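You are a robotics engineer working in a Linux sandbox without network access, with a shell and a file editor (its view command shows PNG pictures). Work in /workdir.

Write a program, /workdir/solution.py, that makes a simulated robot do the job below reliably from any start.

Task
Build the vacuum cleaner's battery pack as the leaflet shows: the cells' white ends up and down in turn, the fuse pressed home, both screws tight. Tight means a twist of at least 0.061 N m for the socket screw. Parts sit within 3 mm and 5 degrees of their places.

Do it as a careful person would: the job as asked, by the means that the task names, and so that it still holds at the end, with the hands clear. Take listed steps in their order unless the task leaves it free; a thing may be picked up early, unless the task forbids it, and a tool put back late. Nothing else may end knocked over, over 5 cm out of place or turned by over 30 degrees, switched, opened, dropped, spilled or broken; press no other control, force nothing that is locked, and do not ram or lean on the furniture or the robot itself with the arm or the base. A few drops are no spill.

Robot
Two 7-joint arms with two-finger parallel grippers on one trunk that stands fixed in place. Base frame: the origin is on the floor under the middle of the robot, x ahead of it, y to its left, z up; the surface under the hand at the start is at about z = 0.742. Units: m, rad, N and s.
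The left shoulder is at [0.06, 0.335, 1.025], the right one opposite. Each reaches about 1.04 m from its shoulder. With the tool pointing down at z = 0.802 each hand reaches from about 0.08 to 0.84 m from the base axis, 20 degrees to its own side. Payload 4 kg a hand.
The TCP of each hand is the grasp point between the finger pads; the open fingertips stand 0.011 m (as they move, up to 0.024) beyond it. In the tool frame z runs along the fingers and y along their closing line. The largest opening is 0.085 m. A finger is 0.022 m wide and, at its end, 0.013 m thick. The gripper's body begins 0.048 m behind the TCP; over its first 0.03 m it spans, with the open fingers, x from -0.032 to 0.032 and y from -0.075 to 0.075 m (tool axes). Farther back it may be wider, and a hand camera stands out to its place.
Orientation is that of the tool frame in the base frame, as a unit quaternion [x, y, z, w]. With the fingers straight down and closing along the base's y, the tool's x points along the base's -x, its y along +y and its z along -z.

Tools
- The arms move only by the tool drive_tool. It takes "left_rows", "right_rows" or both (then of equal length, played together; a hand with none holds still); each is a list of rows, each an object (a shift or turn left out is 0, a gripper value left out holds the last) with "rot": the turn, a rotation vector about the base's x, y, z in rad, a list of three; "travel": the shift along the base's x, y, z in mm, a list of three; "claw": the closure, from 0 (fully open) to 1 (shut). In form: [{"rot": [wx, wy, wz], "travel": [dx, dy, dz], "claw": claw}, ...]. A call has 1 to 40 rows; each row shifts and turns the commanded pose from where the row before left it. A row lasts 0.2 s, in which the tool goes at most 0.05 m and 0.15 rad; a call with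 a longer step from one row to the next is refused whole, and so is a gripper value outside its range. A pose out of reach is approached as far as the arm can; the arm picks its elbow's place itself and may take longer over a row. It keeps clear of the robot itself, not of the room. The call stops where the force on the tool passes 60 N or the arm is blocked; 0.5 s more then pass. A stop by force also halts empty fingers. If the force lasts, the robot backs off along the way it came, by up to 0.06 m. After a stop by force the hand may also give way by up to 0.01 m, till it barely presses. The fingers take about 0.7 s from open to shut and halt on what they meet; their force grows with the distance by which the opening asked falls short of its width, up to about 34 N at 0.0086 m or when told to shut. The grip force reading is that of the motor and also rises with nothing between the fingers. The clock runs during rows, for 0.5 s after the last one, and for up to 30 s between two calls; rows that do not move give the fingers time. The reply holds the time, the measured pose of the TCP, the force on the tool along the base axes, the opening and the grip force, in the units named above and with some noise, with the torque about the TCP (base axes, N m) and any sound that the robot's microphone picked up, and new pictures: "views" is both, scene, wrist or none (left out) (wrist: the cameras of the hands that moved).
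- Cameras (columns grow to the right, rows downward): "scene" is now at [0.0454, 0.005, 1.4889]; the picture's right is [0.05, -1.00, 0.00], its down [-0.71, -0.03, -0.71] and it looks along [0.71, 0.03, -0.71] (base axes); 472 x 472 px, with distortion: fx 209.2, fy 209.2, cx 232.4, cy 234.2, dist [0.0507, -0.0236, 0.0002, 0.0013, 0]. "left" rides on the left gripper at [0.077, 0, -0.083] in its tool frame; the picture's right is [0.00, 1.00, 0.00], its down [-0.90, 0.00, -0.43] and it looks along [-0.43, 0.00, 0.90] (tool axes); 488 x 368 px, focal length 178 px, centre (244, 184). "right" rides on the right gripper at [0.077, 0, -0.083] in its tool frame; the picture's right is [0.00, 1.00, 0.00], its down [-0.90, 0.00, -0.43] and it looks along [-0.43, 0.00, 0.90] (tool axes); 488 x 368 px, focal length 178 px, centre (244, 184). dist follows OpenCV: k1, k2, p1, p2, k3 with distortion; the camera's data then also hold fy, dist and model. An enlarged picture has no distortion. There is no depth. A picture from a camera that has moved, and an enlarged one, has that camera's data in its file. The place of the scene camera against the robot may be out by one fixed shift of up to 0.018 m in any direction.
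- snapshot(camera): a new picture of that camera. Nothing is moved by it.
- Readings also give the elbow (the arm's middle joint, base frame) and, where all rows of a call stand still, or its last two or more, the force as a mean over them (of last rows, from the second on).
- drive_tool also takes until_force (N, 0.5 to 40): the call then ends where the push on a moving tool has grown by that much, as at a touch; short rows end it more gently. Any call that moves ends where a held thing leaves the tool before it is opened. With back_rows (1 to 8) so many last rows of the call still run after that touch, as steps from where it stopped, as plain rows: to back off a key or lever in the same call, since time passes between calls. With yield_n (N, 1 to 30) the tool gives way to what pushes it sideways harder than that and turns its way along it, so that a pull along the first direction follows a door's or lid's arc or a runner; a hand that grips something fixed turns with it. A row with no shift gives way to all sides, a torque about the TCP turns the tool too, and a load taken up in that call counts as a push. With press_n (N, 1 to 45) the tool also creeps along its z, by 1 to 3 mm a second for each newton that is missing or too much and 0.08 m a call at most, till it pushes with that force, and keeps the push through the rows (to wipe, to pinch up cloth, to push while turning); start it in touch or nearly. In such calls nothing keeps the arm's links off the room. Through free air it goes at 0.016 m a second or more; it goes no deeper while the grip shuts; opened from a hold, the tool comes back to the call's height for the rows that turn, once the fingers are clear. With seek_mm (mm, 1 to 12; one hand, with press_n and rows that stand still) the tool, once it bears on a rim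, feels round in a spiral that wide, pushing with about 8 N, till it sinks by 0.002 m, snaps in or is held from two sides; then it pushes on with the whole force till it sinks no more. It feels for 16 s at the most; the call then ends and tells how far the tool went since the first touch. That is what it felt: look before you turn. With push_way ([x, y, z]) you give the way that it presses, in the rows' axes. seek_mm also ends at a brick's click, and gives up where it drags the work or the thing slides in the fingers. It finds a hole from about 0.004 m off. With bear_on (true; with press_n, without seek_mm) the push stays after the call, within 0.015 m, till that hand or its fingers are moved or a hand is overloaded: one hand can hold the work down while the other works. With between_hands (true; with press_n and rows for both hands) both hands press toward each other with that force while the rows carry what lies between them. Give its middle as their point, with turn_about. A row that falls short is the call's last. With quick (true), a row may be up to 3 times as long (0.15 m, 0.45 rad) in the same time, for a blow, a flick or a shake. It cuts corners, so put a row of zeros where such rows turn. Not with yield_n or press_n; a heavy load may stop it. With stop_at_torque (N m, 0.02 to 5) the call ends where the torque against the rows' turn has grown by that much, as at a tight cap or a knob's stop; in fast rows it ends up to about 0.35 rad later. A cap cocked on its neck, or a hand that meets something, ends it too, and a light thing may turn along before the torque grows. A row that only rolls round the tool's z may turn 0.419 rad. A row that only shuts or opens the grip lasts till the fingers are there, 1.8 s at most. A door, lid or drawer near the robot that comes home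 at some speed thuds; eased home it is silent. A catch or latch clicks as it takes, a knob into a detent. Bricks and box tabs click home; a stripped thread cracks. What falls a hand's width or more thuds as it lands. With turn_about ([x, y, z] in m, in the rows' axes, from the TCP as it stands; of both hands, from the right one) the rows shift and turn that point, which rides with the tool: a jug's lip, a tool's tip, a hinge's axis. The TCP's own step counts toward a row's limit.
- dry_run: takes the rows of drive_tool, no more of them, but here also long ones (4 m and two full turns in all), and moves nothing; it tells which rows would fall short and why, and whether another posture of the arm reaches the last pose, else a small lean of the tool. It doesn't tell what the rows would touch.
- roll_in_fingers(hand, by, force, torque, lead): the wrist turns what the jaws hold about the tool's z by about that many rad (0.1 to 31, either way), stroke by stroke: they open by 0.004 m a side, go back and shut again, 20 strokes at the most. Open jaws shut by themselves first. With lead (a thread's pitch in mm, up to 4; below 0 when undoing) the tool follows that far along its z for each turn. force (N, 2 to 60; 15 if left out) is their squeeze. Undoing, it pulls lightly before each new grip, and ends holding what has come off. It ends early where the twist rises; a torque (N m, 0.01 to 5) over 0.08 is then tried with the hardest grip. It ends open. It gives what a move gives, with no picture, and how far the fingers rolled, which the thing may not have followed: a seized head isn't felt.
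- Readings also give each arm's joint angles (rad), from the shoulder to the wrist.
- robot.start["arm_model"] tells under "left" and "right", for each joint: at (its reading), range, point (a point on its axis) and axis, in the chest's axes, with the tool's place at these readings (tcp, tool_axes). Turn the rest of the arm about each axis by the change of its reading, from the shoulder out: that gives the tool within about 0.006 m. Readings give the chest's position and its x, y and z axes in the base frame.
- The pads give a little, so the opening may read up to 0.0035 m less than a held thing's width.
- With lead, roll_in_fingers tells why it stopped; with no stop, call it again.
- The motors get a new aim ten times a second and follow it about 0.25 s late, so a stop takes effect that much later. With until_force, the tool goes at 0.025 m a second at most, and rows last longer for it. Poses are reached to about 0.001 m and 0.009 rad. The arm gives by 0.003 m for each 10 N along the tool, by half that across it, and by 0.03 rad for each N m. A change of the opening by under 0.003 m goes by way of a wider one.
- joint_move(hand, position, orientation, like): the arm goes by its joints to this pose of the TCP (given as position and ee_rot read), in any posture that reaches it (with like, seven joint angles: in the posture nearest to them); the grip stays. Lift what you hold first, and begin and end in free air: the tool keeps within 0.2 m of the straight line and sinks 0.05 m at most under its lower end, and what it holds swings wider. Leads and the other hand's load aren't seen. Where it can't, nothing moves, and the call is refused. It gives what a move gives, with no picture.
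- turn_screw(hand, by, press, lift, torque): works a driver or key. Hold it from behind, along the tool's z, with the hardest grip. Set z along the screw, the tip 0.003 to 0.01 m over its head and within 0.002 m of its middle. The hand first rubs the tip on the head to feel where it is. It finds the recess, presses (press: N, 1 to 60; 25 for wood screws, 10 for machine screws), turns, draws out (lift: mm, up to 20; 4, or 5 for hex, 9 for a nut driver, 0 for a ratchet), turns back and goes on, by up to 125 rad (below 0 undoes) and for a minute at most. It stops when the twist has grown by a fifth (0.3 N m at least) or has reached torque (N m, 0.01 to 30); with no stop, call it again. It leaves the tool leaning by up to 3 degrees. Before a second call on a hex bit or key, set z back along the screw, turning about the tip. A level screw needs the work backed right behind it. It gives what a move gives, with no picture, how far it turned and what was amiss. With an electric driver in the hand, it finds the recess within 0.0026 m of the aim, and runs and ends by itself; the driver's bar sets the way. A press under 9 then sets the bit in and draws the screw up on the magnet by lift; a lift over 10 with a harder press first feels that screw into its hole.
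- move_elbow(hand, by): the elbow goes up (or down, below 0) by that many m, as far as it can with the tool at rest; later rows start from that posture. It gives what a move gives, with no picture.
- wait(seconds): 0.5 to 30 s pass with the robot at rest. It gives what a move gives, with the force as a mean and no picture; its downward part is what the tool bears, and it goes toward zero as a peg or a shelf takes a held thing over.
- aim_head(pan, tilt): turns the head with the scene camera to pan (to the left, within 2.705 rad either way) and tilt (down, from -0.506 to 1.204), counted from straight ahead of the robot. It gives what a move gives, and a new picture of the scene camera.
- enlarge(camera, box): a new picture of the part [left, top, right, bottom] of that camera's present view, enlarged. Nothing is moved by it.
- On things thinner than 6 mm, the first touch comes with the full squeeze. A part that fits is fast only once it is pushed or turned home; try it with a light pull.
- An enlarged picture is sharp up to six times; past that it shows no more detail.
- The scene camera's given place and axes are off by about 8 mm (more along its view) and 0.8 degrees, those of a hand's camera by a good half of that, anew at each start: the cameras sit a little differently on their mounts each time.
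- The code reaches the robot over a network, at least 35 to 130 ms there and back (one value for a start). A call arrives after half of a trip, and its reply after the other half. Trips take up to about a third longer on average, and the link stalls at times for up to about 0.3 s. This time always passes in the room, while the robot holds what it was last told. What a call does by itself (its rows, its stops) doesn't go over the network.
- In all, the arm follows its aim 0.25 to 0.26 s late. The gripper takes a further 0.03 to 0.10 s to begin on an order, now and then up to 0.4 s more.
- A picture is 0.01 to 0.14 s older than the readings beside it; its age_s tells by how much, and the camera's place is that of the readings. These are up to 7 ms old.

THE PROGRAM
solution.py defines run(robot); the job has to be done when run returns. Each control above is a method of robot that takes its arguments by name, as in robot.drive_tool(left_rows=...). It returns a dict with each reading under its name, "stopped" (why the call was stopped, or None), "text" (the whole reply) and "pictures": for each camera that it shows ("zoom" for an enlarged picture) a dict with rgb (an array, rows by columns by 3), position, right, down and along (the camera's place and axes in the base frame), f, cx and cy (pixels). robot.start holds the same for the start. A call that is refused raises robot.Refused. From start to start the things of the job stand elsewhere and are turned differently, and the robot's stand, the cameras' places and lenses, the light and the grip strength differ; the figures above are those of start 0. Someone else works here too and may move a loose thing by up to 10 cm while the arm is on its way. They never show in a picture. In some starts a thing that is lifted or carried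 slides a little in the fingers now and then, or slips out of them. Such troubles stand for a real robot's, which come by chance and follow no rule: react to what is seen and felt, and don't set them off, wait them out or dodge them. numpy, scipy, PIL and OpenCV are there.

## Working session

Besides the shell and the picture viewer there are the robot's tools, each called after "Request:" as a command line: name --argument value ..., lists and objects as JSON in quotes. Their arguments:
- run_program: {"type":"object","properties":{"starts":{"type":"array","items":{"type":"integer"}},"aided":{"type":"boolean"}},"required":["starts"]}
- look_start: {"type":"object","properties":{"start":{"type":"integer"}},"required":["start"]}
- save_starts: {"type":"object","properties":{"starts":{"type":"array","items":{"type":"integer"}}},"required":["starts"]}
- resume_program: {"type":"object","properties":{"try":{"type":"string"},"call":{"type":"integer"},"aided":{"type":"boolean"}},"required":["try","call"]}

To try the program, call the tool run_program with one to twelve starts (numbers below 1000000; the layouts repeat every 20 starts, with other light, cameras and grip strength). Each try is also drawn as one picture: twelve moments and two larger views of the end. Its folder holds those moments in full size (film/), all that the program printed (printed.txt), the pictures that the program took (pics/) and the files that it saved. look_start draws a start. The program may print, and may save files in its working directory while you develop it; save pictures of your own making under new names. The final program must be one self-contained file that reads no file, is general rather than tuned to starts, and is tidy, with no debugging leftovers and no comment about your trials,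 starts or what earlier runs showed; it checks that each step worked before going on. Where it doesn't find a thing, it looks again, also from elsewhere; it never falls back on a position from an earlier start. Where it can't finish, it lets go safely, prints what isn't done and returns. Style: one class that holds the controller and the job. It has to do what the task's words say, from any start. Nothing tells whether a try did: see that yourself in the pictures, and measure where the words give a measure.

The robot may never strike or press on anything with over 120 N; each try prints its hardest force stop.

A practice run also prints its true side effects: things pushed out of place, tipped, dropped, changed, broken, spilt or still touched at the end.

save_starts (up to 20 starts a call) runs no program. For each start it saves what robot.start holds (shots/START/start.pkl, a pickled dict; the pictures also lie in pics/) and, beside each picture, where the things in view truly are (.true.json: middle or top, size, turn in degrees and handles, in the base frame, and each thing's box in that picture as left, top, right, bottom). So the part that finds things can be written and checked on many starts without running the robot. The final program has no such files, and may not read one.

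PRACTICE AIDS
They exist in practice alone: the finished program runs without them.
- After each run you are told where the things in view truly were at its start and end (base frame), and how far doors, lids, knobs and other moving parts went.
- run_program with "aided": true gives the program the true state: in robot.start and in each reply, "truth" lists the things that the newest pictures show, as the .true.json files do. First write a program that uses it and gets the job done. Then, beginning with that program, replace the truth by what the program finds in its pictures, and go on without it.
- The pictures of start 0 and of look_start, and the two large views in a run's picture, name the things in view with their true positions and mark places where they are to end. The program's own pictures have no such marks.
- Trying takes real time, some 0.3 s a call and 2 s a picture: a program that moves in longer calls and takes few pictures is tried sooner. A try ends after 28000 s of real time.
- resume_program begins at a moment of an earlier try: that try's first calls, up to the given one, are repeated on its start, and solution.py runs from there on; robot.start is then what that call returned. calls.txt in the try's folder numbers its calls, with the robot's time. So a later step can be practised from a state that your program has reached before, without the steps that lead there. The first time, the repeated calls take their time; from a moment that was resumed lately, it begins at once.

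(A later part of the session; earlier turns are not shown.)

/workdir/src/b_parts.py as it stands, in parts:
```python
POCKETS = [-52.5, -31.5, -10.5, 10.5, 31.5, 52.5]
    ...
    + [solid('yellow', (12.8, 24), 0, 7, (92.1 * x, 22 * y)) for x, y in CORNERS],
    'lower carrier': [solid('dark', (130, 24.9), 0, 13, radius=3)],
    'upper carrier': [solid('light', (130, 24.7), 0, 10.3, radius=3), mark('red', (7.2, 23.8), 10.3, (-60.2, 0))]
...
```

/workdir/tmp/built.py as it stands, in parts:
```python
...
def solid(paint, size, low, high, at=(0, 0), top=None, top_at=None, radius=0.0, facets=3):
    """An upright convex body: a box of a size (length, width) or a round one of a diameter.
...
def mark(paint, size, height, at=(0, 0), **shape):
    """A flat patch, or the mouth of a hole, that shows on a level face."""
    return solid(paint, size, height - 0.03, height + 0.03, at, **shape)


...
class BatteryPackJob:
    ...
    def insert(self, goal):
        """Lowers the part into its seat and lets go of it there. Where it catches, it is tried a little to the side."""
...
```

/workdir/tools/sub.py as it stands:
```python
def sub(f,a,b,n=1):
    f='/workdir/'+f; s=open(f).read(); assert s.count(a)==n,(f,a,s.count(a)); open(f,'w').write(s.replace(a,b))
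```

```bash
cd /workdir && cat tools/z_dev.py tools/build.sh tools/dev.py tools/sub.py tools/bench.py; cat exp/drop.py
```

```text
# ======== development only ========
import pickle, time, sys, traceback
np.set_printoptions(precision=1, suppress=True, linewidth=200)
TRUE_NAMES={'lower carrier':'lower cell carrier','upper carrier':'upper cell carrier','board':'protection board','hood':'pack hood','base':'pack base','fuse':'pack fuse','screw':'socket screw','driver':'hex screwdriver','cell':'pack cell'}
class Done(BaseException): pass
class Dev(BatteryPackJob):
    def __init__(s, robot):
        super().__init__(robot); s.n=0; s.f=open('log.txt','w'); s.pics=[]; s.fits=[]; s.truth=[]; s.t0=time.time(); s.opts={}; exec(OPTS,s.opts)
    def note(s,*a):
        print(f'[{s.n} t={s.readings["time_s"]:.0f} r={time.time()-s.t0:.0f}]',*[round(float(x),2) if isinstance(x,float) else x for x in a],file=s.f,flush=True)
    def send(s,control,**kw):
        s.n+=1
        try: r=super().send(control,**kw)
        except Exception as e: s.note('  EXC',control,sys._getframe(1).f_code.co_name,e); raise
        if 'truth' in r and control=='enlarge':
            t=r['truth']; s.truth+=t['things'] if isinstance(t,dict) else t
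        if control=='wait': s.truth=[]
        lines=[l for l in r['text'].split('\n') if not any(l.startswith(k+':') for k in s.readings) and l.strip() and not l.startswith(('chest','head','truth','left_','right_'))]
        if control!='enlarge' and (lines or r['stopped']) and 'as much as was asked' not in (r['stopped'] or '') or 'heard' in r['text'] or 'sound' in r['text']: s.note('  TEXT',control,r['stopped'],' | '.join(lines)[:400])
        return r
    def develop(s,hand,picture):
        v=super().develop(hand,picture); v.id=len(s.pics)
        s.pics.append(dict(hand=hand,picture=dict(picture,rgb=cv2.imencode('.png',picture['rgb'])[1]),readings={k:x for k,x in s.readings.items() if k not in('pictures','text','truth','arm_model')},errors={h:list(e) for h,e in s.reading_errors.items()}))
        return v
    def versus(s,shape,pose):
        c=carry(pose,corners(SHAPES[shape])); m=(c.min(0)+c.max(0))/2
        T=[x for x in s.truth if x['name']==TRUE_NAMES.get(shape)]
        if not T: return ''
        x=min(T,key=lambda x:norm(np.array(x['centre'])*1000-s.origin-m)); l=corners(SHAPES[shape]); m=carry(pose,(l.min(0)+l.max(0))/2)
        return f"err {m-(np.array(x['centre'])*1000-s.origin)} foot {c[:,2].min()-x['foot_top_z'][0]*1000+742:.1f} tilt {np.degrees(np.arccos(min(1,abs(pose[2,2])))):.1f}/{x['tilt']}"
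    def fit(s,shape,pose,views,others,slack,pivot=None,span=8.0):
        P,q=super().fit(shape,pose,views,others,slack,pivot,span); who=sys._getframe(1).f_code.co_name
        if who!='find':
            ref=pivot if pivot is not None else shift(*carry(pose,SHAPES[shape][0].corners.mean(0))); D=inv(ref)@P@inv(pose)@ref
            s.note('  fit',len(s.fits),who,shape,f'q={q:.2f}','d',D[:3,3],np.degrees(Rotation.from_matrix(D[:3,:3]).as_rotvec()),s.versus(shape,P))
            s.fits.append(dict(who=who,shape=shape,pose=pose,views=[v.id for v in views],places=dict(s.places),slack=slack,pivot=pivot,span=span,result=P,q=q,truth=list(s.truth),mounts=dict(s.mounts)))
        return P,q
    def find(s,name,views,area,*a):
        r=super().find(name,views,area,*a); s.note('  find',name,[round(float(q),2) for _,q in r[:4]],r[0][0][:3,3],s.versus(kind(name),r[0][0]) if len(views)==2 else ''); return r
    def plan(s,name,*a,**k):
        p=super().plan(name,*a,**k)
        s.note('  plan',name,p.cost,*([p.pick.hand,p.pick.index,p.put.hand,p.put.index] if p.cost<1e9 else []),a[2:]); return p
    def feel(s,hand,goal,force=8,step=5):
        r=super().feel(hand,goal,force,step); d=step_between(goal,s.pose(hand))[0]
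        if r or step<4: s.note('  feel',sys._getframe(1).f_code.co_name,r,d,s.readings[hand+'_contact_force'])
        return r
    def grip(s,name,option):
        try: super().grip(name,option)
        finally: s.note('  grip',name,option.hand,s.opening(option.hand),s.readings[option.hand+'_contact_force'])
    def height_over(s,goal):
        h=super().height_over(goal)
        if h!=getattr(s,'lasth',0): s.note('  over',h,s.readings[s.load.hand+'_contact_force'])
        s.lasth=h; return h
    def set_aside(s,name): s.note('ASIDE',name); return super().set_aside(name)
    def recover(s,name): s.note('RECOVER',name); return super().recover(name)
    def attempt(s,step,name,part):
        if name in s.opts.get('skip',[]) or step.__name__ in s.opts.get('skip',[]): return
        s.note('STEP',step.__name__,name); r=super().attempt(step,name,part); s.save()
        if (step.__name__,name)==s.opts.get('last'): raise Done
        return r
    def save(s): pickle.dump(dict(pics=s.pics,fits=s.fits,hues=s.hues,places=s.places,clutter=getattr(s,'clutter',None)),open('log.pkl','wb'))
def run(robot):
    j=Dev(robot)
    try: j.run()
    except Done: pass
    except Exception: traceback.print_exc(); traceback.print_exc(file=j.f)
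    j.note('END'); j.save(); print('calls',j.n,'pictures',len(j.pics),'sim',j.readings['time_s'],'real',round(time.time()-j.t0))
#!/bin/bash
# build.sh 'opts' -> dev build; build.sh final -> plain
cd /workdir
if [ "$1" = final ]; then cat src/*.py > solution.py; else (cat src/*.py; echo; echo "OPTS='''$1 '''"; cat tools/z_dev.py) > solution.py; fi
python -m pyflakes solution.py 2>/dev/null; python -c "import ast;ast.parse(open('solution.py').read())"
"""Offline harness: the job's vision on logged pictures."""
import os; os.environ["OMP_NUM_THREADS"]=os.environ["OPENBLAS_NUM_THREADS"]="1"
import pickle,sys,glob,time,numpy as np,cv2
sys.path.insert(0,'/workdir/tools')
from mont import mont
np.set_printoptions(precision=2,suppress=True,linewidth=200)
src=''.join(open(f).read() for f in sorted(glob.glob('/workdir/src/*.py')))
open('/workdir/tmp/built.py','w').write(src)
exec(compile(src,'/workdir/tmp/built.py','exec'))
TRUTH=pickle.load(open('/workdir/tmp/truth.pkl','rb'))
NAMES={'lower carrier':'lower cell carrier','upper carrier':'upper cell carrier','board':'protection board','hood':'pack hood','base':'pack base','fuse':'pack fuse','screw':'socket screw','driver':'hex screwdriver','cell':'pack cell'}
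def load(n,upto=None,tags=None):
    L=pickle.load(open(f'/workdir/data/{n}.pkl','rb'))
    j=BatteryPackJob(SimpleNamespace(start=L[0][2])); V={}
    V['start']=[j.develop(h,L[0][2]['pictures'][h]) for h in HANDS]
    for v,h in zip(V['start'],HANDS): v.rgb=L[0][2]['pictures'][h]['rgb']
    for t,h,r in L[1:upto]:
        if tags and t not in tags: continue
        j.readings=r; v=j.develop(h,r['pictures']['zoom']); v.rgb=r['pictures']['zoom']['rgb']; V.setdefault(t,[]).append(v)
    return j,V,L
def true(n,name,k=0):
    t=TRUTH[n]['things'][NAMES[name]][k]; c=np.array(t['centre'])*1000-[0,0,742]; return c,np.radians(t['yaw']),t
def true_base(n):
    c=true(n,'base')[0]; return shift(c[0],c[1]-7,0)@turn(z=-PI/2)
PCOL=dict(mat=(90,120,160),dark=(0,0,0),light=(255,255,255),green=(0,170,0),blue=(0,0,255),tan=(200,150,100),yellow=(255,255,0),red=(255,0,0),orange=(255,128,0))
def painted(v):
    o=sum(v.paints[p][...,None]*np.array(c,np.float32) for p,c in PCOL.items())+(1-sum(v.paints[p] for p in PCOL))[...,None]*np.array([255,0,255])
    return o.clip(0,255).astype(np.uint8)
def mounted(n,upto=None,tags=None):
    j,V,L=load(n,upto,tags); j.mounts=dict(pickle.load(open('/workdir/tmp/mounts.pkl','rb'))[n]); j.places['base']=true_base(n); j.map_corner=true_base(n)[:2,3]+[-150,-470]; return j,V,L
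def overlay(j,v,shape,pose,others=[],scale=2,crop=False,img=None):
    im=cv2.resize(v.rgb if img is None else img,None,fx=scale,fy=scale,interpolation=cv2.INTER_CUBIC)
    p,o,a,b=j.outline(v,placed(SHAPES[shape],pose),others+v.hands)
    if len(p):
        off,cl,_,px=j.edges(v,p,o,a,b,.8); uv=(j.project(v,p)+.5)*scale-.5
        for q,f,c,x in zip(uv,off,cl,px): cv2.circle(im,tuple(np.round(q*16).astype(int)),14,(0,255,0) if c>.5 and abs(f)<.4+.8*x else (255,0,255),-1,cv2.LINE_AA,4)
        if crop:
            c=(uv.min(0)+uv.max(0))/2; r=max(np.ptp(uv,axis=0)/[1.33,1])*.6+10; im=cv2.warpAffine(im,np.array([[184/r,0,244-c[0]*184/r],[0,184/r,184-c[1]*184/r]]),(488,368),flags=cv2.INTER_AREA)
    return im
def wire(j,v,solids,scale=1):
    im=cv2.resize(v.rgb,None,fx=scale,fy=scale)
    for b in solids:
        for q in (j.project(v,b.points)+.5)*scale-.5:
            if abs(q).max()<3000: cv2.circle(im,tuple(np.round(q*16).astype(int)),10,(0,255,0),-1,cv2.LINE_AA,4)
    return im
FLAT=[10,10,.05,.001,.001,.3]
def true_pose(n,name,k=0):
    c,yaw,t=true(n,name,k)
    if name=='base': return true_base(n)
    if name=='fuse': return shift(c[0],c[1],2.5)@turn(z=yaw)@turn(x=PI/2)@shift(z=-9)
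    if name=='cell': return shift(*c)@turn(z=yaw+PI/2)@turn(y=PI/2)@shift(z=-32.5)
    return shift(c[0],c[1],8 if name=='driver' else 0)@turn(z=yaw)
def world(n,tags=['survey']):
    j,V,L=mounted(n,tags=tags); j.places['jig']=j.places['base']; j.area=WORK_AREA+j.places['base'][:2,3]
    for sh in ['hood','board','upper carrier','lower carrier','fuse','driver']: j.places[sh]=true_pose(n,sh)
    j.places['stand']=shift(z=-8)@j.places['driver']; j.places['driver']=j.places['driver']@turn(z=PI/8)
    for k in range(6): j.places[f'cell {k+1}']=true_pose(n,'cell',k)
    for k in range(2): j.places[f'screw {k+1}']=true_pose(n,'screw',k)
    return j,V,L
class Log:
    """A run's log.pkl: views and fits, offline."""
    def __init__(s,run):
        s.dir=glob.glob(f'/workdir/runs/{run}*')[0] if not os.path.isdir(f'/workdir/runs/{run}') else f'/workdir/runs/{run}'
        s.L=pickle.load(open(s.dir+'/log.pkl','rb')); s.fits=s.L['fits']; s.pics=s.L['pics']
        s.j=j=BatteryPackJob(SimpleNamespace(start=s.pics[0]['readings'])); j.hues={h:x.copy() for h,x in s.L['hues'].items()}
        j.places=dict(s.L['places']); j.clutter=s.L['clutter']; j.mounts=dict(s.fits[-1]['mounts']); j.area=WORK_AREA+j.places['base'][:2,3]
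    def rgb(s,i): return cv2.imdecode(s.pics[i]['picture']['rgb'],1)
    def view(s,i):
        p=s.pics[i]; s.j.readings=p['readings']; s.j.reading_errors=p['errors']; rgb=s.rgb(i)
        v=s.j.develop(p['hand'],dict(p['picture'],rgb=rgb)); v.rgb=rgb; v.id=i; return v
    def setup(s,k):
        f=s.fits[k]; s.j.places=dict(f['places']); s.j.mounts=dict(f['mounts']); V=[s.view(i) for i in f['views']]
        me=[n for n,p in f['places'].items() if kind(n)==f['shape'] and np.allclose(p,f['pose'])]
        return f,V,s.j.surroundings(*me)
    def show(s,k,crop=False,pose=None):
        f,V,O=s.setup(k); return [overlay(s.j,v,f['shape'],f['result'] if pose is None else pose,O,scale=2 if crop else 1,crop=crop) for v in V]
def sub(f,a,b,n=1):
    f='/workdir/'+f; s=open(f).read(); assert s.count(a)==n,(f,a,s.count(a)); open(f,'w').write(s.replace(a,b))
"""bench.py who runs... : quality of true fits against the best false fit from perturbed starts."""
import sys; sys.path.insert(0,'/workdir/tools')
from dev import *
import dev
def centre(shape,P): l=corners(SHAPES[shape]); return carry(P,(l.min(0)+l.max(0))/2)
def true_centre(f):
    T=[np.array(x['centre'])*1000-[0,0,742] for x in f['truth'] if x['name']==NAMES.get(f['shape'])]
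    return min(T,key=lambda c:norm(c-centre(f['shape'],f['result']))) if T else None
who=sys.argv[1]; shapes=sys.argv[2].split(','); R={}
for run in sys.argv[3:]:
    g=Log(run); j=g.j; seen=set()
    for k,f in enumerate(g.fits):
        if f['who']!=who or tuple(f['views']) in seen or (shapes!=['all'] and f['shape'].split()[0] not in shapes): continue
        seen.add(tuple(f['views'])); c=true_centre(f)
        if c is None: continue
        f,V,O=g.setup(k); sh=f['shape']; res=[]
        if who=='measure_hold':
            pv=f['pivot']
            for dx,dz in ((0,0),(0,6),(0,-6),(5,0),(-5,0),(0,13)):
                P,q=j.fit(sh,pv@shift(dx,0,dz)@inv(pv)@f['pose'],V,O,IN_FINGERS,pv,float(os.environ.get('SPAN',6))); res.append((q,norm(centre(sh,P)-c)))
        else:
            for d in (shift(),shift(25,0),shift(0,16),shift(-14,-40),shift(60,30)):
                P,q=j.fit(sh,d@f['pose'],V,O,f['slack'],None,f['span']); res.append((q,norm(centre(sh,P)-c)))
        t=max([q for q,e in res if e<2.2],default=0); fa=max([q for q,e in res if e>=2.2],default=0)
        R.setdefault(sh,[]).append((t,fa,res[0][1],sum(e<2.2 for q,e in res),run[-7:],k))
for sh,r in R.items():
    print(sh,'true min %.2f mean %.2f | false max %.2f mean %.2f | first bad %d conv %.1f| margin'%(min(x[0] for x in r),np.mean([x[0] for x in r]),max(x[1] for x in r),np.mean([x[1] for x in r]),sum(x[2]>2.2 for x in r),np.mean([x[3] for x in r])),[(round(float(x[0]-x[1]),2),x[4],x[5]) for x in sorted(r,key=lambda x:x[0]-x[1])[:3]])

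def run(robot):
    j=Dev(robot)
    def tell(tag,name,at):
        j.send('wait',seconds=4); T=[]
        for cam in ('scene','left','right'):
            t=j.send('snapshot',camera=cam)['truth']; T+=t['things'] if isinstance(t,dict) else t
        out={}
        for x in T:
            if x['name']==TRUE_NAMES[kind(name)]:
                c=np.array(x['centre'])*1000-j.origin
                if all(norm(c-carry(p,corners(SHAPES[kind(n)])).mean(0))>14 for n,p in j.places.items() if kind(n)==kind(name)) and all(norm(c-o)>3 for o in old): out[tuple(c)]=f"{c-at} tilt {x['tilt']} yaw {x['yaw']}"
        old.extend(map(np.array,out)); j.note('DROP',tag,name,list(out.values()))
    old=[]
    try:
        j.survey(); k=int(abs(j.places['base'][0,3]+j.places['hood'][1,3]))
        for i,name in enumerate(CELLS+['screw 1','fuse','screw 2','upper carrier','lower carrier','board','hood','driver']):
            try:
                if name=='driver': goals=[j.places[name]]
                else: goals=[j.places[name]]
                plan=j.plan(name,goals,30)
                if plan.cost>150: j.note('skip',name); continue
                j.pick(name,plan.pick); L=j.load; h=L.hand
                places=j.free_places('cell 1') if False else None
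                load,j.load=j.load,None; j.places['hood ']=j.places.get('hood',shift())
                taken=np.uint8(j.clutter>0)|np.uint8(j.heights(j.surroundings())>0); del j.places['hood ']; j.load=load
                for o in old: taken[tuple(j.cells_of_map(o[None]).T)]=1
                room=cv2.distanceTransform(np.pad(1-taken,1),cv2.DIST_L2,5)[1:-1,1:-1]
                spots=np.mgrid[0:201:10,-200:300:10].reshape(2,-1).T+j.places['base'][:2,3]; spot=spots[room[tuple(j.cells_of_map(spots).T)].argmax()]
                tool=j.hand_at(h,[*spot,200]); height=180; tag='high'
                if kind(name)=='cell':
                    lean=(0.78,1.3)[(i//2+k)%2] ; height=(180,35)[i%2]; tag=f'lean {lean} h {height}'
                    tool=shift(*spot,200)@turn(z=-SIDE[h]*PI/2)@DOWN@turn(y=lean)
                    if lean>1: tool=shift(*spot,200)@turn(z=-SIDE[h]*PI/2)@DOWN@turn(y=.2); tag=f'flat h {height}'
                tool=shift(z=height-carry(tool@L.pose,corners(SHAPES[kind(name)]))[:,2].min())@tool
                j.stand_by(OTHER[h],spot); j.travel(h,tool); at=carry(j.pose(h)@L.pose,corners(SHAPES[kind(name)])).mean(0)*[1,1,0]
                j.load=None; j.set_opening(h,L.grasp.width+5); tell(tag,name,at)
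                j.move(h,j.within_reach(h,j.raised(h,j.pose(h))))
            except Setback as e: j.note('SETBACK',name,e); j.load=None; j.let_go('left',60); j.let_go('right',60)
    except Exception: traceback.print_exc()
    j.save()
```

```bash
cd /workdir && cat runs/019_start*/log.txt | grep -E " fit [0-9]+ " | awk '{for(i=1;i<=NF;i++) if($i=="fit"){who=$(i+2); sh=$(i+3)}; for(i=1;i<=NF;i++) if($i ~ /^q=/){q=substr($i,3)}; a[who" "sh]=a[who" "sh]" "q} END{for(k in a) print k":"a[k]}' | sort | cut -c1-420; cat runs/019_start*/log.txt | grep " grip " | sed 's/.*grip //; s/\[.*//; s/cell [0-9]/cell/' | sort | awk '{k=$1; a[k]=a[k]" "$NF} END{for(k in a) print k":"a[k]}' | cut -c1-200; ls runs | tail -20
```

```text
<genexpr> base: 0.30 0.67 0.33 0.65 0.30 0.68 0.33 0.68
check_pack board: 0.86 0.85 0.85
check_pack cell: 0.80 0.84 0.80 0.77 0.82 0.90 0.86 0.82 0.86 0.62 0.85 0.85 0.92 0.63 0.88 0.81 0.84 0.93 0.66 0.72 0.70 0.81 0.84 0.85 0.84 0.90 0.91 0.87 0.91 0.94 0.78 0.88 0.90 0.94 0.82 0.85 0.87 0.89 0.94 0.84 0.84 0.81 0.97 0.87 0.90 0.83 0.91 0.94 0.82 0.89 0.97 0.92 0.84 0.94 0.91 0.88 0.90 0.85 0.90 0.91 0.63 0.91 0.70
check_pack fuse: 0.81 0.96 0.98
check_pack hood: 0.89 0.90 0.94
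check_pack screw: 0.81 0.85 0.89 0.88 0.87 0.80
check_pack upper: 0.90 0.94 0.93
find_base jig: 0.80 0.83 0.82 0.85
measure_hold board: 0.89 0.93 0.82 0.86
measure_hold cell: 0.88 0.75 0.89 0.74 0.86 0.75 0.72 0.72 0.62 0.62 0.48 0.45 0.75 0.65 0.66 0.51 0.49 0.73 0.85 0.73 0.88 0.72 0.90 0.67 0.46 0.49 0.29 0.67 0.66 0.43 0.32 0.67 0.51 0.68 0.29 0.69 0.68 0.60 0.15 0.74 0.55 0.67 0.55 0.33 0.80 0.91 0.79 0.84 0.76 0.89 0.70 0.59 0.66 0.49 0.43 0.71 0.57 0.68 0.58 0.43 0.77 0.66 0.69 0.51 0.34 0.80
measure_hold driver: 0.60 0.60 0.60 0.34 0.75
measure_hold fuse: 0.97 0.72 0.95 0.83 0.40 0.34 0.40 0.13 0.39 0.31 0.30 0.17 0.98 0.92 0.41 0.27 0.41 0.13 0.43 0.33 0.44 0.16
measure_hold hood: 0.90 0.84 0.95
measure_hold lower: 0.83 0.99 0.98
measure_hold screw: 0.67 0.49 0.43 0.21 0.73 0.62 0.41 0.37 0.20 0.90 0.77 0.82 0.83
measure_hold upper: 0.82 0.90 0.63 0.81
pick board: 0.88 0.76 0.95
pick cell: 0.85 0.69 0.76 0.52 0.70 0.62 0.61 0.77 0.74 0.73 0.65 0.65 0.62 0.82 0.71 0.78 0.65 0.70 0.70
pick driver: 0.51 0.67 0.63
pick fuse: 0.96 0.97 0.96 0.98 0.96
pick hood: 0.91 0.99 0.97 0.96 0.97
pick lower: 0.84 0.96 0.96
pick screw: 0.91 0.85 0.84 0.86 0.82 0.86
pick upper: 0.84 0.85 0.94
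driver: 23.6 24.4
cell: 17.3 17.3 17.4 17.4 17.5 17.5 17.5 17.6 17.6 17.6 17.6 17.6 17.6 17.6 17.7 17.8 17.8 17.8 17.4 17.5 17.5 17.5 17.5 17.6 17.6 17.6 17.6 17.6 17.6 17.7 17.7 17.8 17.8 17.8 17.9 18.0
board: 12.1 12.2 12.6
lower: 24.6 24.7 25.1
upper: 24.3 24.6 24.8
hood: 39.4 39.9 40.1 40.1 40.2
screw: 7.7 8.3 8.1 7.9 7.9 7.9
fuse: 18.6 18.8 4.8 5.1 5.1 18.8 4.9 5.0
017_start11
017_start12
017_start13
017_start14
017_start15
017_start16
017_start17
017_start18
017_start19
017_start4
017_start6
018_start8
019_start0
019_start14
019_start6
019_start8
020_start1
020_start17
020_start3
020_start5
```

```bash
cd /workdir && cat tmp/t16.py; ls tmp/*.py; cat tmp/u2.py; grep -E "press[012]? " runs/019_start8/log.txt | cut -c1-120 | head -24
```

```text
exec(open('/workdir/tools/dev.py').read())
W=pickle.load(open('tmp/worlds.pkl','rb'))
def desc(j,name,k,pose):
    g=k.grasp; k=(k.hand,k.index); T=pose@g.pose; b,t=j.wrist_angles(k[0],T)
    return f'{k[0][0].upper()}{k[1]}(g{g.cost:.0f} l{np.degrees(np.arccos(min(1,-T[2,2]))):.0f} s{j.stretch(k[0],T):.0f} t{t:.1f} b{b:.1f})'
for n in eval(sys.argv[1]):
    places,clutter,area,start=W[n]; j=BatteryPackJob(SimpleNamespace(start=start)); j.places=dict(places); j.clutter=clutter; j.area=area; t0=time.time()
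    print('layout',n)
    def fetch(name,goals,rise=30,tidy=2,label=''):
        p=j.plan(name,goals,rise)
        if tidy and not j.load and p.cost>50:
            costs={o:j.plan(name,goals,rise,o).cost+25 for o in BULKY if o in j.loose() and o!=name}
            if name!='driver': costs[name]=j.plan(name,j.free_places(name),30).cost+62
            if costs and min(costs.values())<p.cost:
                o=min(costs,key=costs.get); print('   ',name,round(p.cost),'blocked by',o,{k:round(v) if v<1e9 else v for k,v in costs.items()}); q=fetch(o,j.free_places(o),tidy=False,label='aside'); j.places[o]=q.put.pose
                return fetch(name,goals,rise,tidy-1)
        if p.cost==math.inf: print('   ',name,'IMPOSSIBLE'); p.put=SimpleNamespace(pose=goals[0]); return p
        usual={'cell':45,'fuse':55}.get(kind(name),18)
        if p.cost>usual or label or len(sys.argv)>2: print('   ',name,label,round(p.cost),desc(j,name,p.pick,j.places[name]) if not j.load else 'held',desc(j,name,p.put,p.put.pose),'' if p.meeting is None else 'via '+desc(j,name,p.pick,p.meeting)+desc(j,name,p.put,p.meeting),(p.put.pose[:2,3]-j.places['base'][:2,3]).round() if label else '')
        return p
    for name in ['lower carrier', *CELLS, 'upper carrier', 'board', 'fuse', 'hood', *SCREWS]:
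        sh=kind(name); p=fetch(name,[j.seat(name)@w for w in ways(PLACINGS.get(sh,1))],max(FITTING[sh][0]+5,30)); j.places[name]=p.put.pose; j.fitted.add(name)
    home=j.places['driver']
    for name in SCREWS:
        p=fetch('driver',[shift(*j.places[name][:2,3],113)@w for w in ways(8)],3,label='x'*(n in(0,6,9,16,19)))
        if p.cost<math.inf: j.load=SimpleNamespace(name='driver',option=p.put); j.places.pop('driver',0)
    if j.load: fetch('driver',[home],45)
    print('    t',round(time.time()-t0),flush=True)
tmp/built.py
tmp/c1.py
tmp/c2.py
tmp/m1.py
tmp/m2.py
tmp/m3.py
tmp/t1.py
tmp/t10.py
tmp/t11.py
tmp/t12.py
tmp/t13.py
tmp/t14.py
tmp/t15.py
tmp/t16.py
tmp/t17.py
tmp/t2.py
tmp/t3.py
tmp/t4.py
tmp/t5.py
tmp/t6.py
tmp/t7.py
tmp/t8.py
tmp/t9.py
tmp/u1.py
tmp/u2.py
tmp/u3.py
tmp/u4.py
import sys; sys.path.insert(0,'/workdir/tools')
from dev import *
ims=[];lab=[]
for a in sys.argv[1:]:
    run,ks=a.split(':'); g=Log(run)
    for k in map(int,ks.split(',')):
        o=g.show(k,crop=True); ims+=o; lab+=[f'{run} {k} q={g.fits[k]["q"]:.2f}']*len(o)
mont(ims,"/workdir/tmp/a.png",int(os.environ.get("C",4)),float(os.environ.get("S",.8)),lab)
[67 t=177 r=326]   feel press True [-0.3  0.9  9.3] [-0.2, -0.5, 1.5]
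[67 t=177 r=326]   press0 -0.07
[68 t=178 r=328]   press1 -0.07 [-2.6, 2.8, 12.0]
[69 t=180 r=330]   press2 -0.07 [-3.2, 3.0, 9.9]
[70 t=181 r=331] press lower carrier -0.07
[401 t=628 r=981]   feel press True [1.8 0.1 9.1] [-0.1, 0.6, 2.9]
[401 t=628 r=981]   press0 -0.26
[402 t=629 r=984]   press1 -0.66 [-0.7, 0.1, 8.6]
[403 t=630 r=988]   press2 -0.66 [0.1, 0.3, 10.2]
[404 t=631 r=990] press upper carrier -0.66
[434 t=674 r=1056]   feel press True [-0.7 -1.8  8. ] [-0.6, -0.7, -0.7]
[434 t=674 r=1056]   press0 -0.05
[435 t=675 r=1062]   press1 -0.05 [0.9, 0.1, 4.9]
[436 t=676 r=1068]   press2 -0.05 [-0.1, -0.4, 6.3]
[437 t=677 r=1071] press board -0.05
[500 t=779 r=1222]   feel press False [ 1.9  1.8 12.1] [-1.3, -2.4, 17.2]
[500 t=779 r=1222]   press0 -0.59
[501 t=780 r=1226]   press1 -0.69 [-2.0, -1.9, 21.1]
[502 t=781 r=1230]   press2 -0.49 [-1.8, -2.4, 21.2]
[503 t=782 r=1232] press fuse -inf
[583 t=877 r=1382]   feel press True [ 2.4  0.2 13.6] [-0.8, 0.3, 2.9]
[583 t=877 r=1382]   press0 0.89
[584 t=878 r=1386]   press1 -0.01 [-0.7, 2.2, 18.7]
[585 t=879 r=1390]   press2 -0.31 [-1.0, 1.9, 19.3]
```

```bash
cd /workdir && grep -E "fit [0-9]+ (pick cell|measure_hold fuse|pick driver|measure_hold driver)" runs/019_start*/log.txt | sed 's/runs.019_start//; s/log.txt:\[[^]]*\]//' | awk '/pick cell/{ if ($0 ~ /q=0.[56]/) print; next} {print}' | cut -c1-150
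```

```text
0/   fit 9 pick cell q=0.69 d [-0.4  0.3 -0. ] [-0.   0.  -0.8] err [-0.7  0.6 -0. ] foot 0.1 tilt 90.0/90
0/   fit 20 pick cell q=0.52 d [-0.1  0.1 -0. ] [ 0. -0. -0.] err [-0.8  0.6 -0. ] foot 0.1 tilt 90.0/90
0/   fit 28 pick cell q=0.62 d [-0.2 -0.  -0. ] [ 0.  -0.  -0.6] err [-0.7  0.7 -0. ] foot 0.1 tilt 90.0/90
0/   fit 39 pick cell q=0.61 d [-0.2  0.2 -0. ] [ 0.  -0.   0.6] err [-0.3  1.1 -0. ] foot 0.1 tilt 90.0/90
0/   fit 59 measure_hold fuse q=0.97 d [ 0.5 -0.1 -0.5] [0.3 0.2 0. ] err [-0.7  0.1  0.8] foot 1.5 tilt 47.6/48
0/   fit 60 measure_hold fuse q=0.72 d [0.9 0.1 0.1] [ 0.2 -1.4 -0.2] err [-0.5  0.8  0.3] foot 0.2 tilt 1.8/1
0/   fit 74 pick driver q=0.51 d [-0.1  3.2  0. ] [-0.  -0.   8.9] err [-0.6  2.7 -0.5] foot 0.0 tilt 0.0/1
14/   fit 23 pick cell q=0.65 d [ 0.1  0.3 -0. ] [-0.  -0.  -0.2] err [-0.3  0.4 -0. ] foot 0.1 tilt 90.0/90
14/   fit 36 pick cell q=0.65 d [ 0.4  0.6 -0. ] [0. 0. 0.] err [ 0.4  1.1 -0. ] foot 0.1 tilt 90.0/90
14/   fit 47 pick cell q=0.62 d [ 0.7  1.7 -0. ] [-0.  -0.   3.5] err [-0.6  0.3  0. ] foot 0.1 tilt 90.0/90
14/   fit 66 measure_hold fuse q=0.95 d [ 0.2  0.1 -0.4] [0.4 0.5 0.2] err [-1.  -0.7  0.5] foot 1.9 tilt 44.6/45
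14/   fit 67 measure_hold fuse q=0.83 d [ 1.1 -0.1  0.2] [-0.  -0.9  0.4] err [0.  0.  0.2] foot 0.2 tilt 0.6/1
14/   fit 69 measure_hold fuse q=0.40 d [ 0.6  0.1 -0.1] [ 0.4 -1.1  0. ] err [ 0.   0.8 -0.2] foot -0.2 tilt 1.5/1
14/   fit 70 measure_hold fuse q=0.34 d [-3.5  0.  -1.8] [-0.3  0.8 -0.2] err [ 0.1 -3.  -6.5] foot -6.4 tilt 0.6/1
14/   fit 71 measure_hold fuse q=0.40 d [0.4 0.1 7.9] [ 0.5 -1.1  0. ] err [ 0.   0.8 -0.2] foot -0.2 tilt 1.5/1
14/   fit 72 measure_hold fuse q=0.13 d [-1.   0.1  1. ] [-0.2 -1.1  0. ] err [  0.1  -1.2 -19.3] foot -19.3 tilt 1.4/1
14/   fit 73 measure_hold fuse q=0.39 d [ 0.1  0.1 -0.1] [ 0.3 -0.5 -0.2] err [ 0.4 -0.1  0. ] foot 0.1 tilt 0.8/1
14/   fit 74 measure_hold fuse q=0.31 d [-3.6  0.  -1.7] [ 0.1 -0.7  0. ] err [ 0.5 -3.9 -6.4] foot -6.4 tilt 0.9/1
14/   fit 75 measure_hold fuse q=0.30 d [ 2.3 -0.2  4. ] [-0.4  0.6 -0.5] err [0.2 2.1 3.9] foot 4.0 tilt 0.5/1
14/   fit 76 measure_hold fuse q=0.17 d [-0.1 -0.  -3.3] [-0.2  0.8 -0.2] err [  0.6   0.3 -14.7] foot -14.7 tilt 0.6/1
14/   fit 91 pick driver q=0.67 d [-2.3  1.   0. ] [-0.  -0.   5.1] err [-0.9  0.1 -0.5] foot 0.0 tilt 0.0/1
14/   fit 92 measure_hold driver q=0.60 d [ 0.6 -0.1 -0.2] [ 0.6  2.2 -1.1] err [-0.4 -1.   0.3] foot 0.7 tilt 2.4/1
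14/   fit 93 measure_hold driver q=0.60 d [ 0.3 -0.  -8.2] [ 0.6  2.3 -1.1] err [-0.4 -0.9  0.2] foot 0.7 tilt 2.4/1
14/   fit 94 measure_hold driver q=0.60 d [ 2.8 -0.   4. ] [ 0.7  0.8 -0.5] err [-0.4 -1.4  4. ] foot 4.5 tilt 0.9/1
14/   fit 95 measure_hold driver q=0.34 d [ -0.4   0.1 -11.8] [-0.1 -0.6 -0.1] err [-1.   1.4 -6.2] foot -5.7 tilt 0.7/1
8/   fit 20 pick cell q=0.65 d [ 0.2  0.3 -0. ] [-0.  -0.  -0.2] err [ 0.8  0.3 -0. ] foot 0.1 tilt 90.0/90
8/   fit 62 measure_hold fuse q=0.98 d [ 0.4  0.2 -0.3] [-0.5  0.   0.2] err [ 0.1 -0.3  0.8] foot 2.2 tilt 45.2/45
8/   fit 63 measure_hold fuse q=0.92 d [ 0.3 -0.1 -0. ] [-0.6 -0.7  0.5] err [ 0.6  0.1 -0.4] foot 0.7 tilt 0.7/0
8/   fit 65 measure_hold fuse q=0.41 d [-0.   0.1 -0.2] [ 0.1 -1.3  1. ] err [ 0.3 -0.4 -0.3] foot -0.3 tilt 1.5/0
8/   fit 66 measure_hold fuse q=0.27 d [-3.  -0.  -2.1] [ 0.  -3.1  0. ] err [ 0.1 -4.  -6.3] foot -6.6 tilt 3.2/0
8/   fit 67 measure_hold fuse q=0.41 d [-0.2  0.1  7.8] [ 0.  -1.2  0.9] err [ 0.3 -0.4 -0.3] foot -0.3 tilt 1.4/0
8/   fit 68 measure_hold fuse q=0.13 d [ 1.2 -0.   2.4] [ 0.5 -0.4  0.1] err [ -0.1   0.8 -20.9] foot -20.8 tilt 0.8/0
8/   fit 69 measure_hold fuse q=0.43 d [ 0.2 -0.1 -0.3] [ 0.5 -0.3  0.1] err [ 0.6 -0.  -0.6] foot 0.5 tilt 1.0/2
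8/   fit 70 measure_hold fuse q=0.33 d [-3.2 -0.2 -1.5] [ 0.4 -2.6  0.1] err [ 0.4 -4.  -7.4] foot -6.5 tilt 2.9/2
8/   fit 71 measure_hold fuse q=0.44 d [ 0.1 -0.1  7.7] [ 0.6 -0.2  0.1] err [ 0.6 -0.  -0.6] foot 0.5 tilt 1.0/2
8/   fit 72 measure_hold fuse q=0.16 d [ 0.2 -0.1 -2.7] [ 0.   0.7 -0.2] err [  0.6   0.7 -16.1] foot -15.0 tilt 0.7/2
8/   fit 84 pick driver q=0.63 d [-1.4  2.1  0. ] [-0.  -0.   4.4] err [-1.1  0.2 -0.5] foot 0.0 tilt 0.0/1
8/   fit 85 measure_hold driver q=0.75 d [ 0.2  0.  -0.4] [0.6 2.4 0.4] err [-0.2 -0.7  0.9] foot 0.3 tilt 2.4/2
```

```bash
cd /workdir && C=4 S=0.8 timeout 200 python tmp/u2.py 019_start0:20,39,74 019_start14:47,69,92
```

```text
(no output)
```

View /workdir/tmp/a.png

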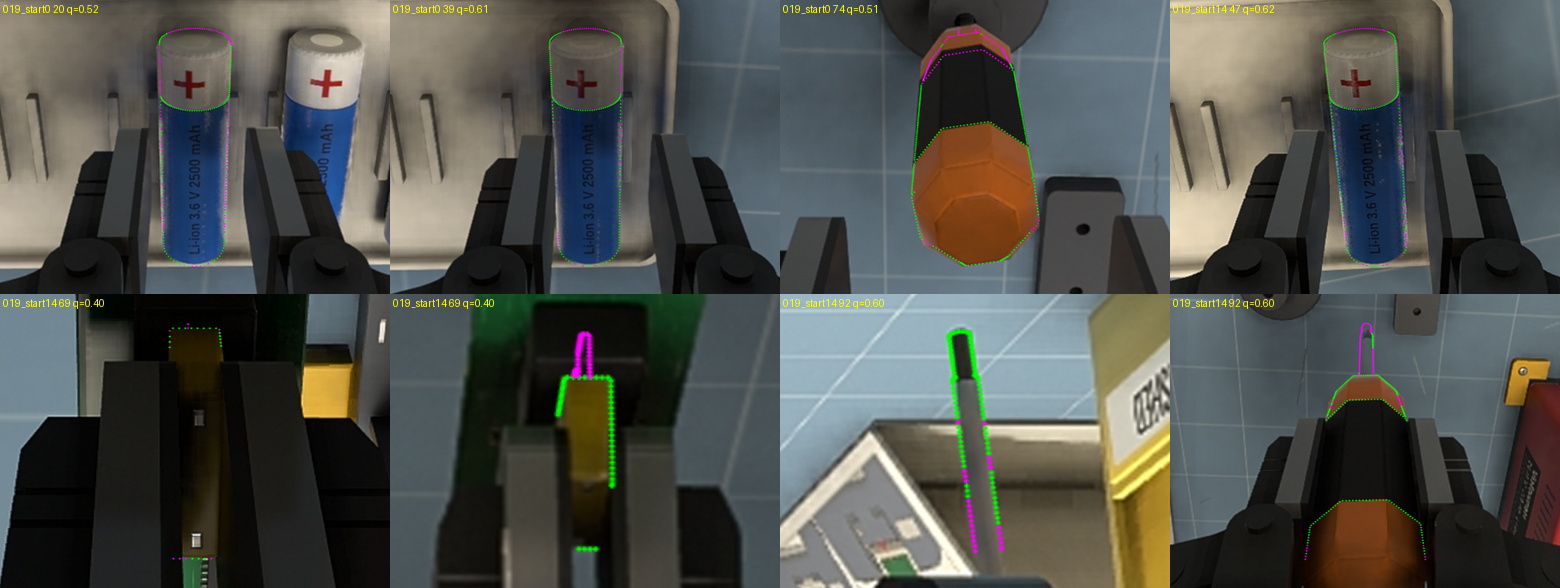

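```bash
cd /workdir && cat > /tmp/e1.py <<'EOF'
import sys; sys.path.insert(0,'/workdir/tools')
from sub import sub
sub('src/b_parts.py',"""    'lower carrier': [solid('dark', (130, 24.9), 0, 13, radius=3)],""","""    'lower carrier': [solid('dark', (130, 24.9), 0, 13, radius=3)] + [mark('metal', 19.5, 13, (x, 0)) for x in POCKETS],""")
EOF
python /tmp/e1.py; (ulimit -v 2500000; timeout 500 python tools/bench.py pick all 019_start0 019_start8 019_start14 019_start6); cat tmp/t17.py | head -40; cat tmp/t15.py | head -40
```

```text
lower carrier true min 0.81 mean 0.82 | false max 0.79 mean 0.77 | first bad 0 conv 1.0| margin [(0.03, 'start14', 3), (0.06, '_start0', 3), (0.07, '_start8', 3)]
cell true min 0.66 mean 0.79 | false max 0.61 mean 0.51 | first bad 0 conv 1.0| margin [(0.09, '_start0', 20), (0.15, '_start8', 9), (0.16, '_start8', 30)]
upper carrier true min 0.84 mean 0.91 | false max 0.38 mean 0.35 | first bad 0 conv 1.0| margin [(0.51, '_start0', 51), (0.54, 'start14', 59), (0.6, '_start8', 53)]
board true min 0.89 mean 0.92 | false max 0.47 mean 0.33 | first bad 0 conv 1.0| margin [(0.51, '_start8', 57), (0.58, 'start14', 62), (0.68, '_start0', 54)]
fuse true min 0.96 mean 0.97 | false max 0.52 mean 0.38 | first bad 0 conv 1.0| margin [(0.44, '_start8', 64), (0.5, 'start14', 68), (0.56, '_start8', 61)]
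hood true min 0.91 mean 0.96 | false max 0.52 mean 0.50 | first bad 0 conv 1.0| margin [(0.4, '_start0', 62), (0.46, 'start14', 78), (0.46, '_start8', 60)]
screw true min 0.87 mean 0.91 | false max 0.21 mean 0.16 | first bad 0 conv 1.0| margin [(0.69, '_start8', 77), (0.71, '_start0', 71), (0.72, '_start0', 65)]
driver true min 0.00 mean 0.47 | false max 0.54 mean 0.26 | first bad 1 conv 1.0| margin [(-0.54, '_start0', 74), (0.56, 'start14', 91), (0.6, '_start8', 84)]
exec(open('/workdir/tools/dev.py').read())
for n in eval(sys.argv[1]):
    j,V,L=load(n,tags=['survey']); vs=V['survey']; j.places={}; b=true_base(n)
    area=np.array([450,50])+np.array([[-220,-300],[220,300]])
    C=j.candidates('jig',vs[6:],j.masks(vs[6:],[]),area); j.places={'base':C[0][1]}
    ok=j.calibrate(vs); jig,q=j.fit('jig',j.places['base'],vs,[],LEVEL,span=12); j.places['jig']=jig
    r=[j.fit('base',jig@w,vs,j.surroundings('base'),IN_PACK,span=2) for w in ways(2)]; B=max(r,key=lambda x:x[1])[0]
    print(n,[round(c[0],2) for c in C[:2]],(C[0][1]-b)[:2,3],ok,round(q,2),(jig-b)[:3,3],[round(x[1],2) for x in r],(B-b)[:3,3],np.degrees(step_between(b,B)[1]),flush=True)
exec(open('/workdir/tools/dev.py').read())
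W={};ims=[]
for n in range(20):
    j,V,L=world(n,['survey','protection board']); vs=V['survey']; t=time.time()
    c=j.places['board'][:2,3]; r=j.find('board',V['protection board'],c+[[-130,-130],[130,130]],(LEVEL,TILTED)); j.places['board']=r[0][0]; t1=time.time()-t; t=time.time()
    s=j.find('stand',vs,j.area) if not j.places.pop('driver') is None else 0
    j.places['driver']=true_pose(n,'driver')@turn(z=PI/8)
    print(n,'board q %.2f'%r[0][1],r[0][0][:3,2],'z %.1f t %.1f'%(r[0][0][2,3],t1),'stand',[(round(q,2),round(norm(p[:2,3]-j.places['stand'][:2,3]),1)) for p,q in s],'t %.1f'%(time.time()-t),flush=True)
    j.chart_clutter(vs); W[n]=(dict(j.places),j.clutter,j.area,dict(L[0][2],pictures={}))
    h=np.maximum(j.clutter,j.heights(j.surroundings())); ims.append(cv2.applyColorMap((np.sqrt(h/270)*255).astype(np.uint8),cv2.COLORMAP_TURBO)[::-1,::-1,::-1].copy())
pickle.dump(W,open('tmp/worlds.pkl','wb')); mont(ims,'tmp/a.png',4,1)
```

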